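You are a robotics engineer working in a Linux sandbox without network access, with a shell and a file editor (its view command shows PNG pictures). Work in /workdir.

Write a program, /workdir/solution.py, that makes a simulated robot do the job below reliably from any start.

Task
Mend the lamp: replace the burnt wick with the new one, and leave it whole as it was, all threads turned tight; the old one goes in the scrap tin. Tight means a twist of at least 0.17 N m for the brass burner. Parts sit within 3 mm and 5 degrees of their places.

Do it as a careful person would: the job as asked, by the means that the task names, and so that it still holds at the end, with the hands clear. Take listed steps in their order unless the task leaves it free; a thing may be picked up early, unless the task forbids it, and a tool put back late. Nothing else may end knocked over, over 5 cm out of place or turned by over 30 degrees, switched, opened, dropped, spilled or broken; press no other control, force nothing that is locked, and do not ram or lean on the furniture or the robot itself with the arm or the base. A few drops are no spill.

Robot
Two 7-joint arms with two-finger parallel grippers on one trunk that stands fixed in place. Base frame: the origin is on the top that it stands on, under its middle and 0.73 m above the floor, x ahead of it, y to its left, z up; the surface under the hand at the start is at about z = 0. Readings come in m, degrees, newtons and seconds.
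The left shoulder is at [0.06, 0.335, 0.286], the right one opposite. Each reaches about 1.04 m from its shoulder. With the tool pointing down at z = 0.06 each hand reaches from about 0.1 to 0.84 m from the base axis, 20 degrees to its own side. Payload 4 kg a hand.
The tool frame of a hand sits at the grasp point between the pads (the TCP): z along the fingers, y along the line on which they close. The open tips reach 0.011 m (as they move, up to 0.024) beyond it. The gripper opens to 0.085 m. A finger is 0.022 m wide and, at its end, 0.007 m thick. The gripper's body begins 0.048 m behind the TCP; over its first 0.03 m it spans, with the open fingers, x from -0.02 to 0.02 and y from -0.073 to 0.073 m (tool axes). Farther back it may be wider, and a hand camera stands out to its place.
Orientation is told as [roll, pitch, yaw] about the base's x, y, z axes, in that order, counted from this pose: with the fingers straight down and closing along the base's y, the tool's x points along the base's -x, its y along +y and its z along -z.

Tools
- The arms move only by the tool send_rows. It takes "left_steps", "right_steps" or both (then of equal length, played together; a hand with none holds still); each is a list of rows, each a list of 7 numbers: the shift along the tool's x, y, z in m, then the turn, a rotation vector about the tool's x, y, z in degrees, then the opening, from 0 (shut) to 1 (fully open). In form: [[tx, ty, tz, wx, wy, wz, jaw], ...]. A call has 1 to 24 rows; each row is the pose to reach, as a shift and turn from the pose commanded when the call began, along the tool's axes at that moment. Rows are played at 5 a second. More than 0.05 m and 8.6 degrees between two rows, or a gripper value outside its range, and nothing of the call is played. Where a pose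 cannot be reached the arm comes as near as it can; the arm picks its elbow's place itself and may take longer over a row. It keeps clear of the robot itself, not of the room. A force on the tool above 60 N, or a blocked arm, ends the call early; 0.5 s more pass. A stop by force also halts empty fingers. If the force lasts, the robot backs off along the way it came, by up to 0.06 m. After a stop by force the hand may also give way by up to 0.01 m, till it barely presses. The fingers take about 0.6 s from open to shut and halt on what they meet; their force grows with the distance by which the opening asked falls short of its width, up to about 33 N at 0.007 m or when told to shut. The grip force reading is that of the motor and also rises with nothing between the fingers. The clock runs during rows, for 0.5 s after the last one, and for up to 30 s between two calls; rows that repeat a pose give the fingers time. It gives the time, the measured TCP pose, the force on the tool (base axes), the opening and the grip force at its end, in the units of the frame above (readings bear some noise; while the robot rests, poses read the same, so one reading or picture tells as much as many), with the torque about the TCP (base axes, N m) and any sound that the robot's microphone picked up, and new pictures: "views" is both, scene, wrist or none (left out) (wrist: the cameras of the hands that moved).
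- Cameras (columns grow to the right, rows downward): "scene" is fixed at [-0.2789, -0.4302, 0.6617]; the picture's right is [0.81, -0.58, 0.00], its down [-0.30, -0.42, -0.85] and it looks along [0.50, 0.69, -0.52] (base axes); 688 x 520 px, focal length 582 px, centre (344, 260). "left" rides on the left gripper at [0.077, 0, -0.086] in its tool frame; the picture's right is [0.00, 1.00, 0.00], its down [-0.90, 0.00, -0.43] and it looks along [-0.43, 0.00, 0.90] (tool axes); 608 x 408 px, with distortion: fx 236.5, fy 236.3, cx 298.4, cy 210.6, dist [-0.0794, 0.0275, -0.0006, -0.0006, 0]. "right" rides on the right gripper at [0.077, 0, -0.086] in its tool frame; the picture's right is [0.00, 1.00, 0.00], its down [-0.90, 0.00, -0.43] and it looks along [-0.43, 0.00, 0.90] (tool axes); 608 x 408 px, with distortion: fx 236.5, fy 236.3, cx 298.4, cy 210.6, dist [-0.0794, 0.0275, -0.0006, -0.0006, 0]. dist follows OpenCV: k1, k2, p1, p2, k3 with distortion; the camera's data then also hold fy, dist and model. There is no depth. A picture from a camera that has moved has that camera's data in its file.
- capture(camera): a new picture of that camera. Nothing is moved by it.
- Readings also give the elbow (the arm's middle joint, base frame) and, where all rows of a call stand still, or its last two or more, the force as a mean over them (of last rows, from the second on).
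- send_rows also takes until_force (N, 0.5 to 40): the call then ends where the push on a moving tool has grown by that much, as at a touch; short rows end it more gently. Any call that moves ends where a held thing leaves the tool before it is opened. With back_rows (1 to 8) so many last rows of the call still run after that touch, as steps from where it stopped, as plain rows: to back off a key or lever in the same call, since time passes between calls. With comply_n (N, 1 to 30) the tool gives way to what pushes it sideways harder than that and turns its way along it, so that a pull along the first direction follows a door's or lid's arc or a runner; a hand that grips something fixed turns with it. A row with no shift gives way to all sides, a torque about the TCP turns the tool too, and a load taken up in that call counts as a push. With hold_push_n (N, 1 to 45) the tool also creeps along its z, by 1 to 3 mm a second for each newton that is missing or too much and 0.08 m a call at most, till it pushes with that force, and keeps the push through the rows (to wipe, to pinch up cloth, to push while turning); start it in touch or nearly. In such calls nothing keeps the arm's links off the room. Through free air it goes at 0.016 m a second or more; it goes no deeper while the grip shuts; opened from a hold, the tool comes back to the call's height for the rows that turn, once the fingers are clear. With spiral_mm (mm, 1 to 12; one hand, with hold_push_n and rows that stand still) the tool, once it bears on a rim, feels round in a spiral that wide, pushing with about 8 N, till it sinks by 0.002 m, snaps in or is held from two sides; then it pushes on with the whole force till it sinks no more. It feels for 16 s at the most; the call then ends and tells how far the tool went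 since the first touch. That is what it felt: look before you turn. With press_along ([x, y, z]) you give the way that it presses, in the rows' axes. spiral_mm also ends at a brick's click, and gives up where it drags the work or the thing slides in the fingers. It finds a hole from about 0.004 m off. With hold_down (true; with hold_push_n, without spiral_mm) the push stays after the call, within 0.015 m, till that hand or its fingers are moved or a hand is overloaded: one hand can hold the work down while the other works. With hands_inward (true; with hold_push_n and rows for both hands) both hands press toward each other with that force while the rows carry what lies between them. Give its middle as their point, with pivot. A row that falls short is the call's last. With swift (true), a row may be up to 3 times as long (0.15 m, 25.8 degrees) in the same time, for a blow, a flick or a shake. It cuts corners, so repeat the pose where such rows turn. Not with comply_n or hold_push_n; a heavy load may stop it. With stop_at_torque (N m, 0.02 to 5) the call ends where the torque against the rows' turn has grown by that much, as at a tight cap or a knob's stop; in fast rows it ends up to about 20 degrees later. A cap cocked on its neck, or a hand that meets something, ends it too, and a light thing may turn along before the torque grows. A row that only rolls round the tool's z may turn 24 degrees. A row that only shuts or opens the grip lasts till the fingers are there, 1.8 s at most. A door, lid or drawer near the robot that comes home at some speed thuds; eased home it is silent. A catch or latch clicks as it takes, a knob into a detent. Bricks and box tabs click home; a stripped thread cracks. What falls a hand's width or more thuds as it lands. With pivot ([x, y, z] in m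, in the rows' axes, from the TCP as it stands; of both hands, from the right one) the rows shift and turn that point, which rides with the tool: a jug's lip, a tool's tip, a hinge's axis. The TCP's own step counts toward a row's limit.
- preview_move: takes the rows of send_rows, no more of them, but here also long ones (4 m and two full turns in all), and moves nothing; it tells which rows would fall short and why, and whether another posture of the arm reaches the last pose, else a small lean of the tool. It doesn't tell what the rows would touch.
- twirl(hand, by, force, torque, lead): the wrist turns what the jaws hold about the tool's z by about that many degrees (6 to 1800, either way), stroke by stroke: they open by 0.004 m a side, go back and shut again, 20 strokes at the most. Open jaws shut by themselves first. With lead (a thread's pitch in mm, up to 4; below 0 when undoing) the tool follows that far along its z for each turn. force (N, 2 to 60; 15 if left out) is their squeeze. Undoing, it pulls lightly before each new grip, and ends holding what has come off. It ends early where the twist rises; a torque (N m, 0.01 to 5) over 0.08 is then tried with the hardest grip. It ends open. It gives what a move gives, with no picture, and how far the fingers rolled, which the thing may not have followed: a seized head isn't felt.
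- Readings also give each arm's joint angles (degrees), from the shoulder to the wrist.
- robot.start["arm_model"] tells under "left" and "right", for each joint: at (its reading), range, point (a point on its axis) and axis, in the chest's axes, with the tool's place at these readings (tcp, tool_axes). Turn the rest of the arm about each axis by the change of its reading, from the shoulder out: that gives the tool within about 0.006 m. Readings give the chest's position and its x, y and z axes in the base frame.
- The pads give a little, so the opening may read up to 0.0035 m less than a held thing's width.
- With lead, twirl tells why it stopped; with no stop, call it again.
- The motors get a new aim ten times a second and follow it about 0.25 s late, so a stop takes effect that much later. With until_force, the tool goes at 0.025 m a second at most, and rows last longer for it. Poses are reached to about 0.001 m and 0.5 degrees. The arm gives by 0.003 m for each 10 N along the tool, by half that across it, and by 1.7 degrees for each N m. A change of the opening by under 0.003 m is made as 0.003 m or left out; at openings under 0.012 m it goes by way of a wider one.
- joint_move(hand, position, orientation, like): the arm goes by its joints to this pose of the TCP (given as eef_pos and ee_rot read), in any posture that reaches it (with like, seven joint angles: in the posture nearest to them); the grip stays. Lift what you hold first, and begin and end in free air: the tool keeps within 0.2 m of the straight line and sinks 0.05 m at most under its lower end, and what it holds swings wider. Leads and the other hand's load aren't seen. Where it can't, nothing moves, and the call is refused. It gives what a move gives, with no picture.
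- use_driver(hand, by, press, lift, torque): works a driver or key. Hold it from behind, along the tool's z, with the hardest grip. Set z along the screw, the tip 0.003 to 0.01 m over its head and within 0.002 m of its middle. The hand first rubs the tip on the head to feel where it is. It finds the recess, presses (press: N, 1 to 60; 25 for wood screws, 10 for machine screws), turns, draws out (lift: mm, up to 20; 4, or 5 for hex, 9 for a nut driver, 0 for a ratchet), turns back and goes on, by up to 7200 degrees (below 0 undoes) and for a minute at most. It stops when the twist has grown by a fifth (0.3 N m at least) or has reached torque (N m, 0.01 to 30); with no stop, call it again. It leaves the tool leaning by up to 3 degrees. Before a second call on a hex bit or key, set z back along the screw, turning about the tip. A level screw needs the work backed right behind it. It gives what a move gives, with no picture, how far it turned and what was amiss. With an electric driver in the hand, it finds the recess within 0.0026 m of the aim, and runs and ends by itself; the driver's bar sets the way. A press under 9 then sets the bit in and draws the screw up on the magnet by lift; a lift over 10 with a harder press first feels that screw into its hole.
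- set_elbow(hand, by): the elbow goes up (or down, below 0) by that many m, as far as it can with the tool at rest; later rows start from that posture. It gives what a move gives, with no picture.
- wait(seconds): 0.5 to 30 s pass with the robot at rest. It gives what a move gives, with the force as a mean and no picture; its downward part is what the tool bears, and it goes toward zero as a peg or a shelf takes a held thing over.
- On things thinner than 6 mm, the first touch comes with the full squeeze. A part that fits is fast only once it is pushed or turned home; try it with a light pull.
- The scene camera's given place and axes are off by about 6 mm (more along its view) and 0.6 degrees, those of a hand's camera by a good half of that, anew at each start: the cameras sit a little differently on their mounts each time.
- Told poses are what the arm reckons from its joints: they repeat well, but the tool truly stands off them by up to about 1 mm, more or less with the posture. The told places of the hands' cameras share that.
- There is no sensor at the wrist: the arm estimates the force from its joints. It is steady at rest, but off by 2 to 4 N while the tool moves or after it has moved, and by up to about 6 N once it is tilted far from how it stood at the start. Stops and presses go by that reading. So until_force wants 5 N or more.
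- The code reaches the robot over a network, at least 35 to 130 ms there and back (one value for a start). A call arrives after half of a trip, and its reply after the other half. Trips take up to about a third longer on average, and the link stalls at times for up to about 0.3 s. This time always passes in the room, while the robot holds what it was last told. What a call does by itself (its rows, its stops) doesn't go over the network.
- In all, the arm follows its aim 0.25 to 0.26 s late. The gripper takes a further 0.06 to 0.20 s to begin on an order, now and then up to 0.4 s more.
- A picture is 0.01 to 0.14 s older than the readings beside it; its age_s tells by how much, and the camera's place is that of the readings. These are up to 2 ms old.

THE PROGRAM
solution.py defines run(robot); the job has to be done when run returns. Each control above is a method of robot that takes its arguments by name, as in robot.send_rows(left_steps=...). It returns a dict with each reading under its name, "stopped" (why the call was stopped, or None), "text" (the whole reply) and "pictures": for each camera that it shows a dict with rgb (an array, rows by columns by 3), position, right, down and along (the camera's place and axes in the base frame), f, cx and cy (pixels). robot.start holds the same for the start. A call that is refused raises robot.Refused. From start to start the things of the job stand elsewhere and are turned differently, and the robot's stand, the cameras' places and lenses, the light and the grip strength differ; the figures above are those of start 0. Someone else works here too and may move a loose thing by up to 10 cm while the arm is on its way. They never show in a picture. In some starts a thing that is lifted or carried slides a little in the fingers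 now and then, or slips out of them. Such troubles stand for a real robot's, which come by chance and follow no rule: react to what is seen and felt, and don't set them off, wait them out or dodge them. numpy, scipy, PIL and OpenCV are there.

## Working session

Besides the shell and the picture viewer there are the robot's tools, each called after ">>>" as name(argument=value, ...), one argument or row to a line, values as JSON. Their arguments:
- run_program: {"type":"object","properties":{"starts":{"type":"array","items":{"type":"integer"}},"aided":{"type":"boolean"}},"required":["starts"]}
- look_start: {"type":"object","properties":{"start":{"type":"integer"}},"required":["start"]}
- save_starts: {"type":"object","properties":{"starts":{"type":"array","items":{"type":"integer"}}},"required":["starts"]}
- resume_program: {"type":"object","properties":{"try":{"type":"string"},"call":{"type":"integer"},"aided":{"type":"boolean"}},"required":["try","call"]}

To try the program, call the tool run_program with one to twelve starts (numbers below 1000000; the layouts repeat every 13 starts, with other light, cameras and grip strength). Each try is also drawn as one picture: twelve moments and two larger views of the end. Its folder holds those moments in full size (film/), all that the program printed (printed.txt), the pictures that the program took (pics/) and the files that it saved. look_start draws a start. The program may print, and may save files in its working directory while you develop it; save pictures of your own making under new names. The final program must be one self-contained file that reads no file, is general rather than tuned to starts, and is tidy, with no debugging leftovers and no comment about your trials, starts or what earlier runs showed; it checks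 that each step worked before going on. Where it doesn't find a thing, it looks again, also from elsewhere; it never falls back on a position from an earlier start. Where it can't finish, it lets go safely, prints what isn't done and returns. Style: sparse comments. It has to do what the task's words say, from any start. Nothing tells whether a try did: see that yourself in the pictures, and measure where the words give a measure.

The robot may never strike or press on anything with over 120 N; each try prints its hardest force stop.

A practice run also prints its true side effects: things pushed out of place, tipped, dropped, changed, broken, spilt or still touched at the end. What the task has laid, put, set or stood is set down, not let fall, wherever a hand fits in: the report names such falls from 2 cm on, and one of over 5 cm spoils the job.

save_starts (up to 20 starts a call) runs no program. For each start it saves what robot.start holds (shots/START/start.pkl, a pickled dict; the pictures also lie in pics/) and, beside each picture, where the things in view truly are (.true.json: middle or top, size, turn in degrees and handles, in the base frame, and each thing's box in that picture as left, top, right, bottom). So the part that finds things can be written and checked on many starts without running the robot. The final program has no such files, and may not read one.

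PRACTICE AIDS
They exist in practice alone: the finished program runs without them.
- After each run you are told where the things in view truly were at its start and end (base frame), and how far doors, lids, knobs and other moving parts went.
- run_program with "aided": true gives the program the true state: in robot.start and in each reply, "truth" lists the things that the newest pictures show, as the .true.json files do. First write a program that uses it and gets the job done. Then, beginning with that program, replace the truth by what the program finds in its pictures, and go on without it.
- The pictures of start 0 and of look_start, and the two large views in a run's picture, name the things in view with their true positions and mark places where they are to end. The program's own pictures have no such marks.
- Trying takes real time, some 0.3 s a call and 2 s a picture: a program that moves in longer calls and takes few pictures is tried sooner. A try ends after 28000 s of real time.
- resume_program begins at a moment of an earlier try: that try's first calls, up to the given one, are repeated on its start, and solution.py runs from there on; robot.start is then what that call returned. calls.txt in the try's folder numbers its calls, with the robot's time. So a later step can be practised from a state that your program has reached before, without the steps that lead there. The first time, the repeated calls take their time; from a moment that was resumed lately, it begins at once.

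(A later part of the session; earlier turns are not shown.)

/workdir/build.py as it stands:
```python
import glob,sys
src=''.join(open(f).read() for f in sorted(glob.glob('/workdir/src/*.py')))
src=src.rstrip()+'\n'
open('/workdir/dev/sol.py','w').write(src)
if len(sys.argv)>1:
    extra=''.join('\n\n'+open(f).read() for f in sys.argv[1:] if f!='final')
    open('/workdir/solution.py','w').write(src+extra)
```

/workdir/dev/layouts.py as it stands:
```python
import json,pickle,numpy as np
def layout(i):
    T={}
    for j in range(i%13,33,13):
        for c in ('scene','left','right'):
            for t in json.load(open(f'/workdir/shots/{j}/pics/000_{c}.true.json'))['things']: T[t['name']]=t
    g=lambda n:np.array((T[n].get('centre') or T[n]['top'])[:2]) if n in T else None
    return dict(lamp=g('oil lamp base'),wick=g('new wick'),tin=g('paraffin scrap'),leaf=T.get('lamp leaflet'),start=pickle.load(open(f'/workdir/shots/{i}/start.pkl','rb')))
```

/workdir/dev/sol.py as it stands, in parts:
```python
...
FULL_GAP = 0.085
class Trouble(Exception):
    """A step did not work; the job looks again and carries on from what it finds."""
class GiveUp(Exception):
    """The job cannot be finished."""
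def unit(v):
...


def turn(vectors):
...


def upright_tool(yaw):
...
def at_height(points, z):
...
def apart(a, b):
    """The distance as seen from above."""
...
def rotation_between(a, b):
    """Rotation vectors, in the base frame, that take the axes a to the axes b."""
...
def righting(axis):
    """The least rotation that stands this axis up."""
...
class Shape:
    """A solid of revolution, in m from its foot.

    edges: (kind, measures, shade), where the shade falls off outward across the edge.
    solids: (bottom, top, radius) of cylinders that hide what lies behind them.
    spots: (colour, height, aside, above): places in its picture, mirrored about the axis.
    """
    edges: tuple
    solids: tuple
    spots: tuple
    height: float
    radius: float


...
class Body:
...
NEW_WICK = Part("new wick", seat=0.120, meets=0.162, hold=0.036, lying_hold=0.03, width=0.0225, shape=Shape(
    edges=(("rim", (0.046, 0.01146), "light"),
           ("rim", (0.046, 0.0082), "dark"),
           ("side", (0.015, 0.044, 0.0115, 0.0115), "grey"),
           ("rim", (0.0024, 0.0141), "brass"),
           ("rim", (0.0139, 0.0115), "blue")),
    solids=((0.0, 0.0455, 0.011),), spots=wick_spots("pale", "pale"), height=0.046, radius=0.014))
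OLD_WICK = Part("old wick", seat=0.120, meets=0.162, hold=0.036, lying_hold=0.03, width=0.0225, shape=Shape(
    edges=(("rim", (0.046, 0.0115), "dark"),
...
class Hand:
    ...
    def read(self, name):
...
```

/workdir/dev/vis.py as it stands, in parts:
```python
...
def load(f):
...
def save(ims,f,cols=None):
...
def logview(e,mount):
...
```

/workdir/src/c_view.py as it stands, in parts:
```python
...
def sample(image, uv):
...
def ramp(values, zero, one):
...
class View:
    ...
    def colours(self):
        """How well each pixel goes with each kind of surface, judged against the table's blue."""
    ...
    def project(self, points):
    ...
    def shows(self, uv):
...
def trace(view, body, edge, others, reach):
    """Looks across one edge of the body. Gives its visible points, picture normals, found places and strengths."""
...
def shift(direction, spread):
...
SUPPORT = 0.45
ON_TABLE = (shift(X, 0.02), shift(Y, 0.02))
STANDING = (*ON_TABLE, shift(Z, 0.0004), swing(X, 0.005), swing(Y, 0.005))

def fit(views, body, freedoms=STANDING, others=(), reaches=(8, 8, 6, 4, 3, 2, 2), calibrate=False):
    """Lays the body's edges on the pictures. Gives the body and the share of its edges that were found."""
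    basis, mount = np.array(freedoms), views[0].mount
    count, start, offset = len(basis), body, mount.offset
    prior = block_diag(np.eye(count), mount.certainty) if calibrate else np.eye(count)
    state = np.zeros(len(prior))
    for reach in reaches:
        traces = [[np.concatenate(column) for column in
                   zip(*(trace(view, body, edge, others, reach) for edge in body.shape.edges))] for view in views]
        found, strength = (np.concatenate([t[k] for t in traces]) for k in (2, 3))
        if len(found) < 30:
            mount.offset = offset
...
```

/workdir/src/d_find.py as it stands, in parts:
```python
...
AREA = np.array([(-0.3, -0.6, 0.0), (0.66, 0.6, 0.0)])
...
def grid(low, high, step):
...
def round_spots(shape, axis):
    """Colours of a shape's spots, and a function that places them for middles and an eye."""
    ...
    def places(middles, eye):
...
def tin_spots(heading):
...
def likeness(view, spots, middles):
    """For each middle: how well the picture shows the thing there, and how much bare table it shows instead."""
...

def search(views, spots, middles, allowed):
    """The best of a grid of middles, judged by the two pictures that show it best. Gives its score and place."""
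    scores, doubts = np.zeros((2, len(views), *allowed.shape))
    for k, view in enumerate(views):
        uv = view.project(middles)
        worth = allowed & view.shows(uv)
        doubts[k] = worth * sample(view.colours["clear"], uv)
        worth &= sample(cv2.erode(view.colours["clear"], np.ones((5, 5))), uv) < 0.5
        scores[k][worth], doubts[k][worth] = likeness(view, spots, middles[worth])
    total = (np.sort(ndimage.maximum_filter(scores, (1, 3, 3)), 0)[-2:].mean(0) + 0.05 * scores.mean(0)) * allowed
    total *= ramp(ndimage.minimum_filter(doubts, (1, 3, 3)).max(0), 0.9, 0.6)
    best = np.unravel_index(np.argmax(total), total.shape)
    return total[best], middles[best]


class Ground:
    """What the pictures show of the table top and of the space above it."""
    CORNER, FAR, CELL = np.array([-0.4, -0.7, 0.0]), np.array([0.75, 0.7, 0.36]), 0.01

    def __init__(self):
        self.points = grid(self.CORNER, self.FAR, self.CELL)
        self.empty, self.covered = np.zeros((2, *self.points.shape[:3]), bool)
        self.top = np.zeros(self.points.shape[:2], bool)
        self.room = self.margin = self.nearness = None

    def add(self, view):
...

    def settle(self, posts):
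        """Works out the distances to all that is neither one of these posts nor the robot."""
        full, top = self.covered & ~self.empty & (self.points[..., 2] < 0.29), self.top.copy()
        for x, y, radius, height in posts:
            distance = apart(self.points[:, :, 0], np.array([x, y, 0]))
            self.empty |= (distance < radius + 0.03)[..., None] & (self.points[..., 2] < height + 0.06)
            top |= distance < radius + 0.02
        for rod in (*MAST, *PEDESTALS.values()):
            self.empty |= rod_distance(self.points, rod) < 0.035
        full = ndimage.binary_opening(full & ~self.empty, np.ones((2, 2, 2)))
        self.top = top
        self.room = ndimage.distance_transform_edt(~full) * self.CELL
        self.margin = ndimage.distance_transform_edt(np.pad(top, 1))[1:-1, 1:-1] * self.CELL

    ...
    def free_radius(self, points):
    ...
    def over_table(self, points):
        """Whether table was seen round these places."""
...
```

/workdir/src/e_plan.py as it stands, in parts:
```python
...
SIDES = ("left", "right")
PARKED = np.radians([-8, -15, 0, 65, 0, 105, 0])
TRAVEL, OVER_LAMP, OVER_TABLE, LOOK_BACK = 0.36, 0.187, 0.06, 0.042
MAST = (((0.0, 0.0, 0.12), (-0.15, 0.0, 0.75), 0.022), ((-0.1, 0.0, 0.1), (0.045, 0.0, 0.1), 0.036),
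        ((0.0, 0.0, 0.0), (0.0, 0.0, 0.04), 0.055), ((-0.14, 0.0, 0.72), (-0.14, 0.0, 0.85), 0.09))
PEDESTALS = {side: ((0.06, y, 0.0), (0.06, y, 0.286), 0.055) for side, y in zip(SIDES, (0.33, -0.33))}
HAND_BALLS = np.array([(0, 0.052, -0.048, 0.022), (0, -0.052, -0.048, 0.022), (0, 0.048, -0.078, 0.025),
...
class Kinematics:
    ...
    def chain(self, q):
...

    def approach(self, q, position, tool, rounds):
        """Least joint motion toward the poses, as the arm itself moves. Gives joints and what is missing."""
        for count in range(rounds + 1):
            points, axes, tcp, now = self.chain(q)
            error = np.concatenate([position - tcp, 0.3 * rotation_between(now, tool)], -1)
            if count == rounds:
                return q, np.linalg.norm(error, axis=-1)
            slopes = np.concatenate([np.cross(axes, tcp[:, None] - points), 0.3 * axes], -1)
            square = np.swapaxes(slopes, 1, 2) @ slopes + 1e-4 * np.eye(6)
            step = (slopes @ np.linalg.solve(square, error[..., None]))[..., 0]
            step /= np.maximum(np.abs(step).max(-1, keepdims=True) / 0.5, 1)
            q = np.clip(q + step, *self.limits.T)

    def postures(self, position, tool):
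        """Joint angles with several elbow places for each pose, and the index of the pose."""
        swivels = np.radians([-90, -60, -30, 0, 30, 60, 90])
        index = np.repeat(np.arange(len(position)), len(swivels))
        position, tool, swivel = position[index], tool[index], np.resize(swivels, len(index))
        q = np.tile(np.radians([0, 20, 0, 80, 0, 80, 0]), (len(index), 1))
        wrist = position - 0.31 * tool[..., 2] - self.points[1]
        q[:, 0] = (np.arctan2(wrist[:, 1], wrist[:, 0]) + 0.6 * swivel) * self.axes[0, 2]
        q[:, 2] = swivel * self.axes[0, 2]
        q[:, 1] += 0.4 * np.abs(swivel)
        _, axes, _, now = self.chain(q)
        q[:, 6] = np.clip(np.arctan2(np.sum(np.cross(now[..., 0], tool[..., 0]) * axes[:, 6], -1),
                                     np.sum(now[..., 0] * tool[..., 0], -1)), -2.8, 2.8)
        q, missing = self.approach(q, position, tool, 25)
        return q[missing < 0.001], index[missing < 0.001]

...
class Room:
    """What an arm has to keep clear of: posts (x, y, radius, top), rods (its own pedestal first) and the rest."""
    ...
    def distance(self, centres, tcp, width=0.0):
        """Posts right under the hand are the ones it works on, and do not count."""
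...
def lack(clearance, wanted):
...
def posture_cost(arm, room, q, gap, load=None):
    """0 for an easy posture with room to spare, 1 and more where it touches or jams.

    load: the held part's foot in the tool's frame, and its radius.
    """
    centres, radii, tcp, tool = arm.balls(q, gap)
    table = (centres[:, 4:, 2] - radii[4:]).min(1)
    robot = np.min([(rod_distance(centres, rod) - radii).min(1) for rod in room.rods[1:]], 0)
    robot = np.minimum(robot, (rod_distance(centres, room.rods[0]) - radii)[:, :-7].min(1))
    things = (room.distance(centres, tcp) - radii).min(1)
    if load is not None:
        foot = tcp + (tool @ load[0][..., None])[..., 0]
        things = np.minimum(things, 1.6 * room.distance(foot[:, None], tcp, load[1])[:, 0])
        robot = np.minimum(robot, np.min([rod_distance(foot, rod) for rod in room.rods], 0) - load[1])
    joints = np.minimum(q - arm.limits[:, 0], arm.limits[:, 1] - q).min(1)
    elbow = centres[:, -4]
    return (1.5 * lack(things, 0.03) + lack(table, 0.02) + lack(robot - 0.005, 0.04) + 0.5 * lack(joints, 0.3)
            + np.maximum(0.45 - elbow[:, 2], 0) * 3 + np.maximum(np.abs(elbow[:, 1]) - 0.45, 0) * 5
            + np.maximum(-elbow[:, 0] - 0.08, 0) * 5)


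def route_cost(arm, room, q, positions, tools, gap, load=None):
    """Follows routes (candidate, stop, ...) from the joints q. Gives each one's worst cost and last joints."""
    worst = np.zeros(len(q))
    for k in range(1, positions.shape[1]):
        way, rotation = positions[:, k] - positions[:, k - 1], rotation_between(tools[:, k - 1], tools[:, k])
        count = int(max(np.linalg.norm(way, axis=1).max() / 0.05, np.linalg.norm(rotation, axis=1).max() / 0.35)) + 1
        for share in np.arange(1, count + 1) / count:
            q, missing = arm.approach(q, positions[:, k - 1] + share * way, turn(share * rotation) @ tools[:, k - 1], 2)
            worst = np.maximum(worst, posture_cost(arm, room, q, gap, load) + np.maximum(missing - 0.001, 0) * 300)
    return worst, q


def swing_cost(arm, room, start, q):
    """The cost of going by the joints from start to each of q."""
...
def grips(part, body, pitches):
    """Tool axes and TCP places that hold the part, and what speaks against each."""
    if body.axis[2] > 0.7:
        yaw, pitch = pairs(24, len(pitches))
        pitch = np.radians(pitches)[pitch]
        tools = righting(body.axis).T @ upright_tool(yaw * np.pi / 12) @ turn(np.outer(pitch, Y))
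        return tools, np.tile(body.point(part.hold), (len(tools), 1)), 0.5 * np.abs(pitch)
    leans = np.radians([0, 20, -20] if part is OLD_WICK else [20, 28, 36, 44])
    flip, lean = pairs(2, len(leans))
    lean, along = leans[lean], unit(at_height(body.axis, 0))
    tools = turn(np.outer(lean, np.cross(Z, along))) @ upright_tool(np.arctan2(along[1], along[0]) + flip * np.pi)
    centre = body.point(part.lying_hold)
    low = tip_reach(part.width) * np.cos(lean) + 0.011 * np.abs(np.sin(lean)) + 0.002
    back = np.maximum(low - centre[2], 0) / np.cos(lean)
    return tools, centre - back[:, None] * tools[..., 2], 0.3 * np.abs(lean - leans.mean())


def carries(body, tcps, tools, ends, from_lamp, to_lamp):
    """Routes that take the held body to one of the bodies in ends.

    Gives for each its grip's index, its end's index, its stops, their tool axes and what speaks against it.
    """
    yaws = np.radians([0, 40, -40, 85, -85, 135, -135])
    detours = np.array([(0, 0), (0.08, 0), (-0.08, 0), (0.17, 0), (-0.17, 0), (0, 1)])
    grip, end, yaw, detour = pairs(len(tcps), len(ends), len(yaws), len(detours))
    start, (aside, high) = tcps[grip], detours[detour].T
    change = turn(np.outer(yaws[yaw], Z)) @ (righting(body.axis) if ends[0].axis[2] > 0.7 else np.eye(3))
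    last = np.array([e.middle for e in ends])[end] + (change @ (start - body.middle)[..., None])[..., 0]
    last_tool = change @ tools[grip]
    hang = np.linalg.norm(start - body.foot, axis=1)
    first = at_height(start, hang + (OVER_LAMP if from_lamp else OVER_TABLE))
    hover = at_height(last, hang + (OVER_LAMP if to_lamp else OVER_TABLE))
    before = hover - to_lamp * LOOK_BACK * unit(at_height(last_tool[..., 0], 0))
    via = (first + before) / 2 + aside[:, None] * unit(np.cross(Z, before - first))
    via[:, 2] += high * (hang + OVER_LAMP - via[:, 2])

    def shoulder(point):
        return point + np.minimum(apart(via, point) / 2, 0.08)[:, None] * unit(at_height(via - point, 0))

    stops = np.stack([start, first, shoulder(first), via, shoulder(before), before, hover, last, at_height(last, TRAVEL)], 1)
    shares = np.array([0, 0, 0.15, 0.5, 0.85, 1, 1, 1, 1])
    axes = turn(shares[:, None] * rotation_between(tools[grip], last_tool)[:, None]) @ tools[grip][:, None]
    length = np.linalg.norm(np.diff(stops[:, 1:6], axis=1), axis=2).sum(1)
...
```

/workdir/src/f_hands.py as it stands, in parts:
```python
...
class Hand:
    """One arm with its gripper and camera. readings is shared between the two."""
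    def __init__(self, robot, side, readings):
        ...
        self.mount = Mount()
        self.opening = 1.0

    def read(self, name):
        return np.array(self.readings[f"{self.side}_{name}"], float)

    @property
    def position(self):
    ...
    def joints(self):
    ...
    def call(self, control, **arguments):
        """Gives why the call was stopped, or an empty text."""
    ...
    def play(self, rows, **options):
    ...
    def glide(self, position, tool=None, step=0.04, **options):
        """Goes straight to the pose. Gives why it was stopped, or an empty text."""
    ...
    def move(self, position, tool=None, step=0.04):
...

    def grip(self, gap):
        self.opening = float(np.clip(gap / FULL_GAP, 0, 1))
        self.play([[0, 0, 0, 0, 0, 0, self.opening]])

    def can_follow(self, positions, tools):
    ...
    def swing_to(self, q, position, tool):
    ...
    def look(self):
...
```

View /workdir/tmp/a.png

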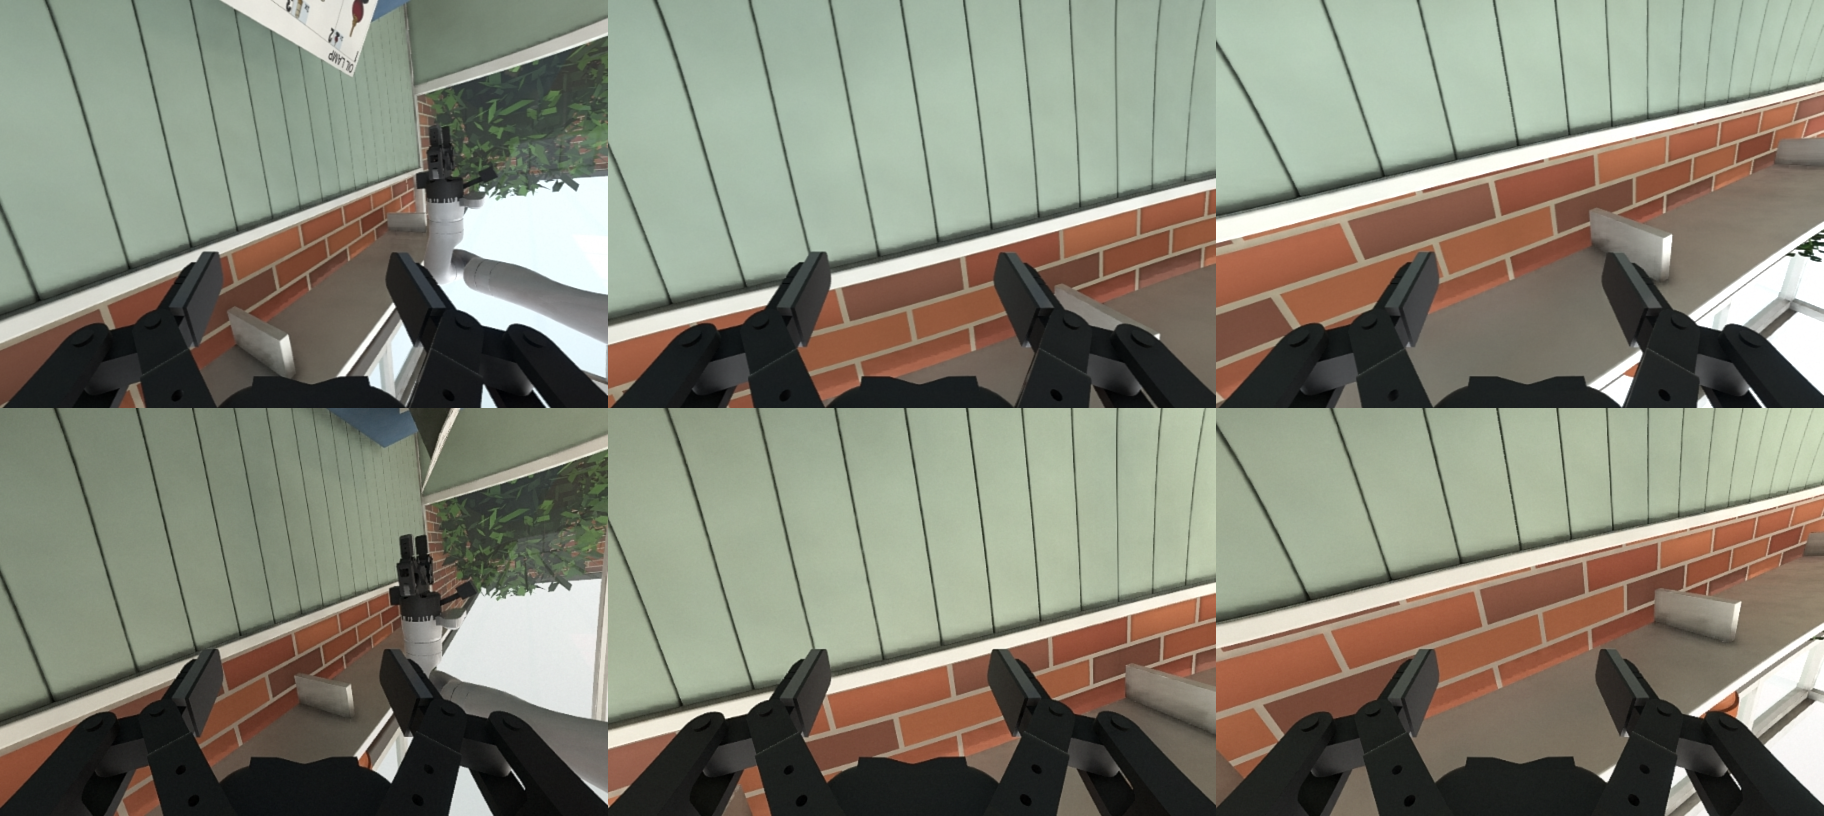

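```bash
cd /workdir
cat > dev/t4.py <<'EOF'
from vis import *
log=pickle.load(open('runs/015_start0/log.pkl','rb'))
def ray(d,uv):
    K=np.array([[d['f'],0,d['cx']],[0,d['fy'],d['cy']],[0,0,1]]); n=cv2.undistortPoints(np.array([[uv]],float),K,np.array(d['dist']))[0,0]
    return np.array(d['position']),S.unit(n[0]*np.array(d['right'])+n[1]*np.array(d['down'])+np.array(d['along']))
def tri(obs):
    A=np.zeros((3,3));b=np.zeros(3)
    for i,uv in obs:
        o,r=ray(log[i][1],uv); P=np.eye(3)-np.outer(r,r); A+=P;b+=P@o
    return np.linalg.solve(A,b).round(3)
print('bracket front low',tri([(0,(290,335)),(2,(455,234))]),'front top',tri([(0,(294,373)),(2,(452,280))]),'back low',tri([(0,(231,310)),(2,(376,212))]))
z=tri([(0,(294,373)),(2,(452,280))])[2]
for uv in ((400,370),(480,300),(560,235)):
    o,r=ray(log[2][1],uv); print(o+r*(z-o[2])/r[2])
EOF
python3 dev/t4.py
```

```text
bracket front low [0.512 0.114 0.727] front top [0.507 0.104 0.799] back low [0.673 0.101 0.73 ]
[ 0.44438043 -0.06669229  0.799     ]
[0.45741185 0.09283078 0.799     ]
[0.47024365 0.34771517 0.799     ]
```

```bash
cd /workdir && python3 - <<'EOF'
s=open('src/e_plan.py').read()
a=s.index("    joints = np.minimum(q - arm.limits"); b=s.index("def route_cost")
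s=s[:a]+'''    joints = np.minimum(q - arm.limits[:, 0], arm.limits[:, 1] - q).min(1)
    x, y, z = np.moveaxis(centres, -1, 0)
    ahead = np.where(z + radii > 0.68, 0.44, 0.58)
    unseen = np.min([ahead - x - radii, x - radii + 0.18, 0.52 - np.abs(y) - radii], (0, 2))
    return (1.5 * lack(things, 0.03) + lack(table, 0.02) + lack(robot - 0.005, 0.04) + 0.5 * lack(joints, 0.3)
            + lack(unseen, 0.04) + 3 * np.maximum(0.45 - z[:, -4], 0))


'''+s[b:]
s=s.replace('''    load: the held part's foot in the tool's frame, and its radius.
''','''    The arm keeps near the robot where the cameras have not looked for walls and shelves.
    load: the held part's foot in the tool's frame, and its radius.
''')
open('src/e_plan.py','w').write(s)
s=open('src/d_find.py').read()
s+='''def find_round(views, ground, shape, lying=False, avoid=(), near=None):
    """The likeliest place of a part on the table. avoid: (place, radius) of where it is not."""
    height = shape.radius * 0.95 if lying else shape.height / 2
    middles, allowed = candidates(ground, height, min(shape.radius / 4.5, 0.006), avoid, near)
    axes = turn(np.outer(np.arange(18) * np.pi / 9, Z)) @ X if lying else [Z]
    score, middle, axis = max(((*search(views, round_spots(shape, axis), middles, allowed), axis) for axis in axes),
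                              key=lambda found: found[0])
    return score, Body(shape, middle - shape.height / 2 * axis, axis)


def find_tin(views, ground, avoid=(), near=None):
    middles, allowed = candidates(ground, 0.02, 0.005, avoid, near)
    return max((search(views, tin_spots(heading), middles, allowed) for heading in np.arange(12) * np.pi / 12),
               key=lambda found: found[0])


def candidates(ground, height, step, avoid, near):
    low, high = AREA if near is None else (near - 0.14, near + 0.14)
    middles = grid(at_height(low, height), at_height(high, height), step)[:, :, 0]
    allowed = ground.over_table(middles)
    for place, radius in (*avoid, *((np.array(rod[0]), rod[2]) for rod in (MAST[2], *PEDESTALS.values()))):
        allowed &= apart(middles, place) > radius
    return middles, allowed


'''
open('src/d_find.py','w').write(s)
EOF
python3 build.py; cat > dev/t8.py <<'EOF'
from vis import *
from layouts import layout
import time
ims=[]
for i in (2,4,5,6,7,8,9,11,12):
    l=layout(i); log=pickle.load(open(f'runs/013_start{i}/log.pkl','rb')); V=[logview(e,np.zeros(6)) for e in log]
    t=time.time(); g=S.Ground()
    for v in V: g.add(v)
    t1=time.time(); out=[]; found={}
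    for name,f in (('lamp',lambda av:S.find_round(V,g,S.LAMP,avoid=av)),('tin',lambda av:S.find_tin(V,g,avoid=av)),('wick',lambda av:S.find_round(V,g,S.NEW_WICK.shape,avoid=av))):
        av=[(p,r) for p,r in found.values()]
        s,b=f(av); p=b if name=='tin' else b.foot; r={'lamp':.064,'tin':.045,'wick':.03}[name]; s2,b2=f(av+[(p,r)]); found[name]=(p,r)
        tr=l[name] if l[name] is not None else np.array([.084,.009])
        out.append(f'{name} {s:.2f} next {s2:.2f} err {((p[:2]-tr)*1000).round(0)}')
    t2=time.time(); g.settle([(*found['lamp'][0][:2],.064,.28),(*found['tin'][0][:2],.075,.03),(*found['wick'][0][:2],.014,.05)])
    print(i,' | '.join(out),round(t1-t,1),round(t2-t1,1),round(time.time()-t2,1))
    h=(g.room==0); hm=np.where(h.any(2),h.shape[2]-np.argmax(h[...,::-1],2),0)
    im=np.dstack([np.where(hm>0,60+hm*6,0),np.minimum(g.margin*1500,160),g.top*120]).astype(np.uint8)[::-1,::-1]
    im=cv2.resize(im,None,fx=3,fy=3,interpolation=cv2.INTER_NEAREST)
    for p,r in found.values(): cv2.circle(im,(int((.7-p[1])*300),int((.75-p[0])*300)),int(r*300),(255,255,255),1)
    ims.append(im)
save(ims,'tmp/a.png',3)
EOF
python3 dev/t8.py
```

```text
2 lamp 1.02 next 0.11 err [-4. -1.] | tin 1.03 next 0.60 err [0. 0.] | wick 0.70 next 0.27 err [1. 1.] 1.3 11.3 0.3
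4 lamp 1.02 next 0.05 err [5. 7.] | tin 1.04 next 0.63 err [ 4. -1.] | wick 0.83 next 0.29 err [0. 5.] 0.7 6.7 0.3
5 lamp 1.03 next 0.13 err [-2. -3.] | tin 1.03 next 0.62 err [0. 5.] | wick 0.70 next 0.29 err [-1. -3.] 0.7 10.3 0.3
6 lamp 1.02 next 0.10 err [5. 0.] | tin 1.00 next 0.60 err [5. 0.] | wick 0.75 next 0.37 err [1. 6.] 0.8 7.7 0.3
7 lamp 1.03 next 0.11 err [2. 5.] | tin 1.03 next 0.62 err [0. 0.] | wick 0.76 next 0.28 err [1. 3.] 0.9 10.2 0.3
8 lamp 1.01 next 0.11 err [ 2. -3.] | tin 1.03 next 0.62 err [0. 0.] | wick 0.69 next 0.28 err [5. 1.] 0.8 10.2 0.3
9 lamp 1.02 next 0.12 err [-3. -1.] | tin 1.04 next 0.62 err [ 2. -3.] | wick 0.90 next 0.27 err [-3. -4.] 0.9 10.0 0.3
11 lamp 0.96 next 0.12 err [-3.  5.] | tin 1.03 next 0.60 err [5. 5.] | wick 0.69 next 0.28 err [2. 2.] 0.8 11.6 0.3
12 lamp 1.02 next 0.11 err [3. 3.] | tin 1.03 next 0.61 err [3. 3.] | wick 0.56 next 0.27 err [1. 1.] 0.6 7.9 0.3
```

View /workdir/tmp/a.png

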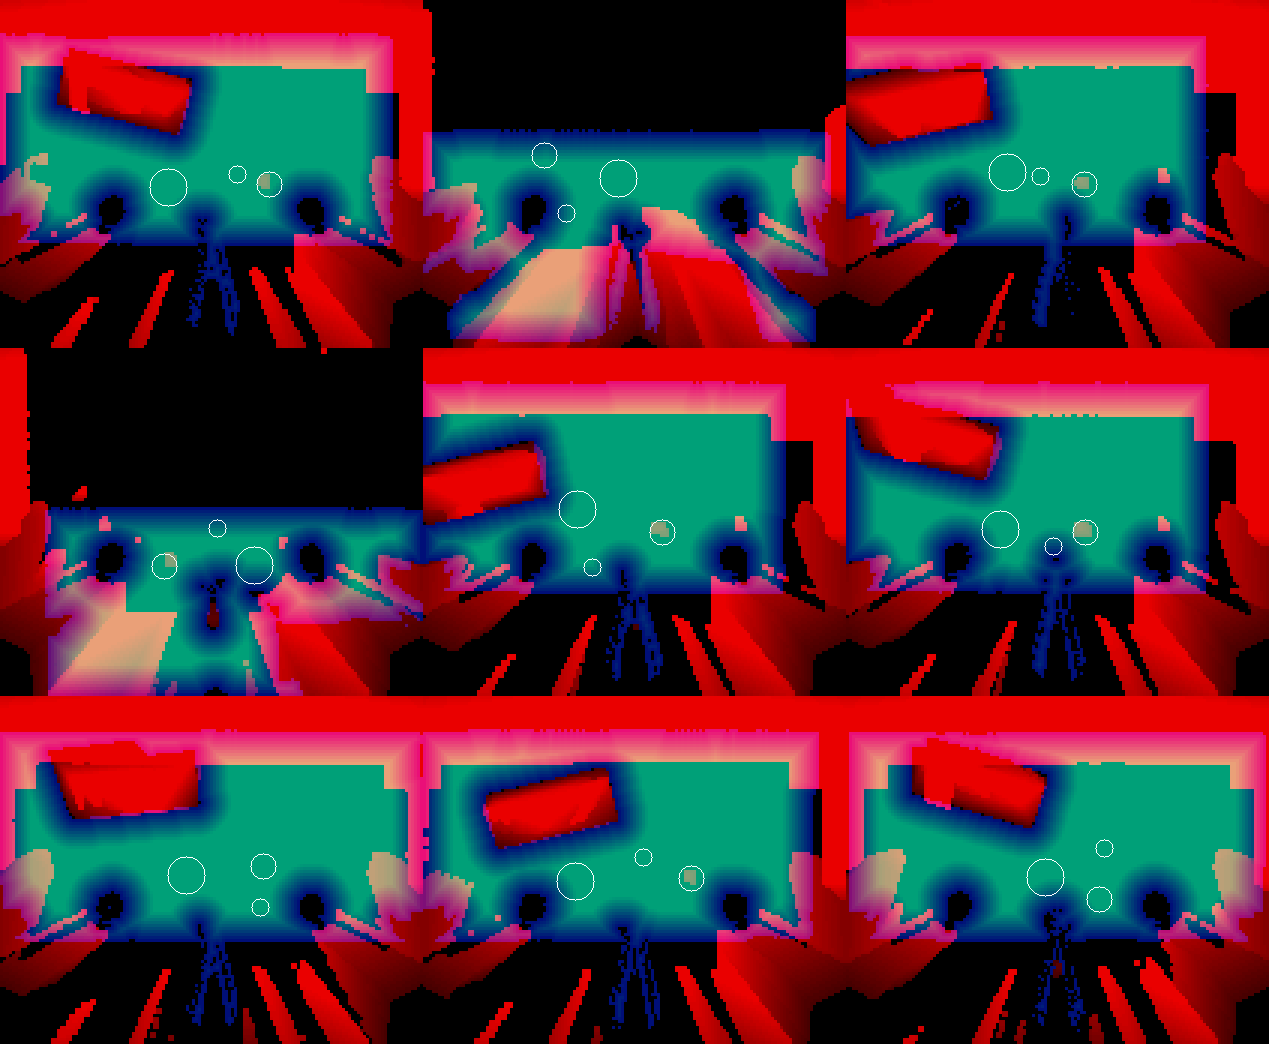

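```bash
cd /workdir && cat > src/b_shapes.py <<'EOF'
# ---------------------------------------------------------------- the things

@dataclass(frozen=True, eq=False)
class Shape:
    """A solid of revolution, in m from its foot.

    spots: (colour, height, aside, above), places in its picture, mirrored about the axis.
    edges: (kind, measures, shade), where the shade falls off outward across the edge.
    solids: (bottom, top, radius) of cylinders that hide what lies behind them.
    seat, meets: the height of its foot on the lamp, and where the close fit begins.
    hold, lying_hold, width: where the fingers take it, and their gap then.
    """
    name: str
    height: float
    radius: float
    spots: tuple
    edges: tuple = ()
    solids: tuple = ()
    seat: float = 0.0
    meets: float = 0.0
    hold: float = 0.0
    lying_hold: float = 0.0
    width: float = 0.0


@dataclass(frozen=True)
class Body:
    shape: Shape
    foot: np.ndarray
    axis: np.ndarray

    def point(self, height):
        return self.foot + height * self.axis

    @property
    def middle(self):
        return self.point(self.shape.height / 2)

    @property
    def top(self):
        return self.point(self.shape.height)

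    @property
    def stands(self):
        return self.axis[2] > 0.7


def wick(name, cloth, tip, edges):
    spots = ((tip, 0.046, 0.0095, 0), (tip, 0.04, 0.005, 0), (cloth, 0.026, 0.006, -0.003),
             ("brass", 0.004, 0.004, -0.008), ("brass", 0.003, 0.009, -0.005), ("table", 0.012, 0.021, 0),
             ("table", 0.038, 0.02, 0), ("table", 0, 0.008, -0.021), ("table", 0.046, 0.008, 0.019))
    return Shape(name, 0.046, 0.014, spots, (*edges, ("rim", (0.0024, 0.0141), "brass")), ((0.0, 0.0455, 0.011),),
                 seat=0.120, meets=0.162, hold=0.036, lying_hold=0.03, width=0.0225)


NEW_WICK = wick("new wick", "pale", "pale", (
    ("rim", (0.046, 0.01146), "light"), ("rim", (0.046, 0.0082), "dark"),
    ("side", (0.015, 0.044, 0.0115, 0.0115), "grey"), ("rim", (0.0139, 0.0115), "blue")))
OLD_WICK = wick("old wick", "thing", "dark", (
    ("rim", (0.046, 0.0115), "dark"), ("rim", (0.0466, 0.00835), "dark"),
    ("side", (0.035, 0.045, 0.0114, 0.0114), "dark"), ("rim", (0.0332, 0.0115), "dark")))
BURNER = Shape(
    "burner", 0.046, 0.0255,
    spots=(("brass", 0.018, 0.019, 0), ("brass", 0.014, 0.008, -0.014), ("brass", 0.032, 0.009, 0),
           ("brass", 0.046, 0.0125, 0), ("table", 0.018, 0.035, 0), ("table", 0, 0.015, -0.031),
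           ("table", 0.046, 0.018, 0.026)),
    edges=(("rim", (0.046, 0.0144), "brass"), ("rim", (0.0463, 0.01195), "dark"), ("rim", (0.0105, 0.0253), "shadow"),
           ("rim", (0.0184, 0.0255), "light"), ("rim", (0.0264, 0.025), "any")),
    solids=((0.0, 0.012, 0.0195), (0.012, 0.026, 0.024), (0.026, 0.0455, 0.0137)),
    seat=0.112, meets=0.137, hold=0.026, lying_hold=0.02, width=0.0507)
CHIMNEY = Shape(
    "chimney", 0.150, 0.0215,
    spots=(*(("glass", height, 0.009, 0) for height in (0.005, 0.04, 0.075, 0.11, 0.145)),
           *(("clear", height, 0.03, 0) for height in (0.01, 0.075, 0.14)),
           ("clear", 0, 0.008, -0.03), ("clear", 0.15, 0.008, 0.026)),
    edges=(("rim", (0.150, 0.0178), "warm"), ("rim", (0.150, 0.0159), "cool"), ("rim", (0.001, 0.0214), "warm"),
           ("side", (0.07, 0.145, 0.0176, 0.0176), "warm"), ("side", (0.002, 0.025, 0.0211, 0.0212), "warm")),
    seat=0.128, meets=0.139, hold=0.127, lying_hold=0.115, width=0.0353)
LAMP = Shape(
    "lamp", 0.162, 0.064,
    spots=(("red", 0.069, 0.047, 0), ("red", 0.069, 0.036, -0.025), ("red", 0.069, 0.012, -0.038),
           ("red", 0.069, 0.043, 0.015), ("brass", 0.112, 0.016, -0.006), ("table", 0.069, 0.066, 0.015),
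           ("table", 0.069, 0.05, 0.045), ("table", 0, 0.073, -0.02), ("table", 0, 0.035, -0.068)),
    edges=(("rim", (0.003, 0.064), "shadow"), ("ball", (0.0688, 0.0549, 0.0293), "red"),
           ("rim", (0.1014, 0.022), "light"), ("rim", (0.162, 0.0065), "light")),
    solids=((0.060, 0.078, 0.0535), (0.050, 0.088, 0.044), (0.088, 0.1115, 0.018), (0.112, 0.160, 0.007)))
TIN = Shape("tin", 0.026, 0.072, spots=(("pale", 0.013, 0.02, 0.02), ("pale", 0.013, 0.02, -0.02), ("table", 0, 0.09, 0)))
MENDED = [NEW_WICK, BURNER, CHIMNEY]
THREAD_LEAD, THREAD_RISE, TIN_FLOOR = 1.5, 0.003, 0.004


def stacked(parts):
    """The lamp with these parts on it, and the edges that can be trusted then."""
    edges, solids = list(LAMP.edges), list(LAMP.solids)
    for part in parts:
        solids += [(bottom + part.seat, min(top + part.seat, 0.161), radius) for bottom, top, radius in part.solids]
        if part is not BURNER and (part is CHIMNEY or CHIMNEY not in parts):
            for kind, measures, shade in part.edges:
                heights = 2 if kind == "side" else 1
                if measures[0] > 0.01:
                    edges.append((kind, (*np.add(measures[:heights], part.seat), *measures[heights:]), shade))
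    return replace(LAMP, edges=tuple(edges), solids=tuple(solids))


EOF
python3 - <<'EOF'
s=open('/workdir/src/d_find.py').read()
a=s.index("def find_round")
s=s[:a]+'''def find(views, ground, shape, avoid, near=None, lying=False):
    """The likeliest place of a thing on the table, or None. avoid: (place, radius) of where it is not."""
    height = shape.radius * 0.95 if lying else shape.height / 2
    low, high = AREA if near is None else (near - 0.14, near + 0.14)
    middles = grid(at_height(low, height), at_height(high, height), min(shape.radius / 4.5, 0.005))[:, :, 0]
    allowed = ground.over_table(middles)
    for place, radius in (*avoid, *((np.array(rod[0]), rod[2]) for rod in (MAST[0], *PEDESTALS.values()))):
        allowed &= apart(middles, place) > radius
    if shape is TIN:
        options = [(tin_spots(heading), Z) for heading in np.arange(12) * np.pi / 12]
    else:
        axes = turn(np.outer(np.arange(24) * np.pi / 12, Z)) @ X if lying else [Z]
        options = [(round_spots(shape, axis), axis) for axis in axes]
    results = search(views, [spots for spots, _ in options], middles, allowed)
    (score, middle), (_, axis) = max(zip(results, options), key=lambda pair: pair[0][0])
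    return score, Body(shape, middle - shape.height / 2 * axis, axis)


'''
s=s.replace('The likeliest place of a thing on the table, or None. avoid','The score and place of the likeliest such thing on the table. avoid')
a=s.index("def search("); b=s.index("class Ground")
s=s[:a]+'''def search(views, options, middles, allowed):
    """For each set of spots the score and place of the best middle, judged by the two pictures that show it best."""
    scores, doubts = np.zeros((2, len(views), *allowed.shape))
    worth = np.zeros(scores.shape, bool)
    for k, view in enumerate(views):
        uv = view.project(middles)
        doubts[k] = view.shows(uv) * sample(view.colours["clear"], uv)
        worth[k] = view.shows(uv) & (sample(cv2.erode(view.colours["clear"], np.ones((5, 5))), uv) < 0.5)
    worth &= allowed & (ndimage.minimum_filter(doubts * ~worth, (1, 3, 3)).max(0) < 0.9)
    for spots in options:
        for k, view in enumerate(views):
            scores[k][worth[k]], doubts[k][worth[k]] = likeness(view, spots, middles[worth[k]])
        total = np.sort(ndimage.maximum_filter(scores, (1, 3, 3)), 0)[-2:].mean(0) + 0.05 * scores.mean(0)
        total *= allowed * ramp(ndimage.minimum_filter(doubts, (1, 3, 3)).max(0), 0.9, 0.6)
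        best = np.unravel_index(np.argmax(total), total.shape)
        yield total[best], middles[best]


'''+s[b:]
s=s.replace('''        full = ndimage.binary_opening(full & ~self.empty, np.ones((2, 2, 2)))
        self.top = top
''','''        lumps, _ = ndimage.label(ndimage.binary_opening(full & ~self.empty, np.ones((2, 2, 2))))
        full = (lumps > 0) & np.isin(lumps, lumps[..., :3])
        self.top = top
''')
s=s.replace("        self.room = self.margin = self.nearness = None\n","        self.room, self.margin = np.ones(self.empty.shape), np.zeros(self.top.shape)\n")
s=s.replace('''        full, top = self.covered & ~self.empty & (self.points[..., 2] < 0.29), self.top.copy()
''','''        full = self.covered & (self.points[..., 2] < 0.29)
''').replace("            top |= distance","            self.top |= distance").replace("        self.top = top\n","").replace("np.pad(top, 1)","np.pad(self.top, 1)")
open('/workdir/src/d_find.py','w').write(s)

s=open('/workdir/src/e_plan.py').read()
a=s.index("MAST = "); b=s.index("PEDESTALS = ")
s=s[:a]+'''MAST = (((0.0, 0.0, 0.0), (0.0, 0.0, 0.02), 0.052), ((0.0, 0.0, 0.04), (0.0, 0.0, 0.08), 0.04),
        *(((-0.1, y, 0.107), (0.053, y, 0.107), 0.012) for y in (-0.02, 0.0, 0.02)),
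        ((0.0, 0.0, 0.12), (-0.15, 0.0, 0.75), 0.022), ((-0.14, 0.0, 0.72), (-0.14, 0.0, 0.85), 0.09))
'''+s[b:]
s=s.replace('''    if body.axis[2] > 0.7:
''','''    if body.stands:
''').replace("if ends[0].axis[2] > 0.7 else","if ends[0].stands else")
s=s.replace('''    first = at_height(start, hang + (OVER_LAMP if from_lamp else OVER_TABLE))
''','''    up = np.tile(Z, (len(grip), 1)) if from_lamp else -tools[grip, :, 2]
    first = start + up * ((hang + (OVER_LAMP if from_lamp else OVER_TABLE) - start[:, 2]) / up[:, 2]).clip(0)[:, None]
''')
s=s.replace('''def carries(body''','''def approach(body, tcps, tools):
    """The stops on the way down to grips: high above, just clear of the part, and round it."""
    clear = max(body.top[2], body.middle[2] + body.shape.radius) + 0.04
    hover = tcps - tools[..., 2] * ((tcps[:, 2] - clear) / tools[:, 2, 2])[:, None]
    return np.stack([at_height(hover, TRAVEL), hover, tcps], 1)


def carries(body''')
s=s.replace("    def approach(self, q, position, tool, rounds):","    def reach(self, q, position, tool, rounds):").replace("self.approach(q","self.reach(q").replace("arm.approach(q","arm.reach(q")
open('/workdir/src/e_plan.py','w').write(s)

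s=open('/workdir/src/f_hands.py').read()
s=s.replace('''        self.opening = 1.0

''','''        self.opening = 1.0
        joints, _, (tcp,), (tool,) = self.arm.chain(PARKED[None])
        self.parking = tcp, tool
        self.parked_rods = [(joints[0, 1], joints[0, 3], 0.06), (joints[0, 3], joints[0, 5], 0.055), (joints[0, 5], tcp, 0.075)]

''')
a=s.index("    def settle(");b=s.index("    def grip(")
s=s[:a]+'''    def ease(self, position, tool, force=None):
        """Comes to the pose in ever shorter moves, each of which takes out the last one's error.

        With a force, it stops at a touch. Gives whether it got there.
        """
        options = {"until_force": force} if force else {}
        way = unit(position - self.position)
        for short in (0.006, 0.002, 0.0, 0.0, 0.0):
            left = position - self.position
            if short == 0 and np.linalg.norm(left) < 0.0003:
                break
            if left @ way > short + 0.001 or short == 0:
                if self.touched(self.glide(position - short * way, tool, 0.005 if force else 0.02, **options)):
                    return False
        return np.linalg.norm(position - self.position) < 0.002

    def press(self, shift, force=6):
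        """Goes by this shift, slowly and without steering, till it meets something. Gives whether it did."""
        count = int(np.clip(np.linalg.norm(shift) / 0.0025, 1, 24))
        rows = [[*(shift @ self.tool * k / count), 0, 0, 0, self.opening] for k in range(1, count + 1)]
        return self.touched(self.play(rows, until_force=force))

    @staticmethod
    def touched(stopped):
        if stopped and "as much as was asked" not in stopped:
            raise Trouble(stopped)
        return bool(stopped)

'''+s[b:]
open('/workdir/src/f_hands.py','w').write(s)
EOF
cat > src/g_scene.py <<'EOF'
# ---------------------------------------------------------------- what is where

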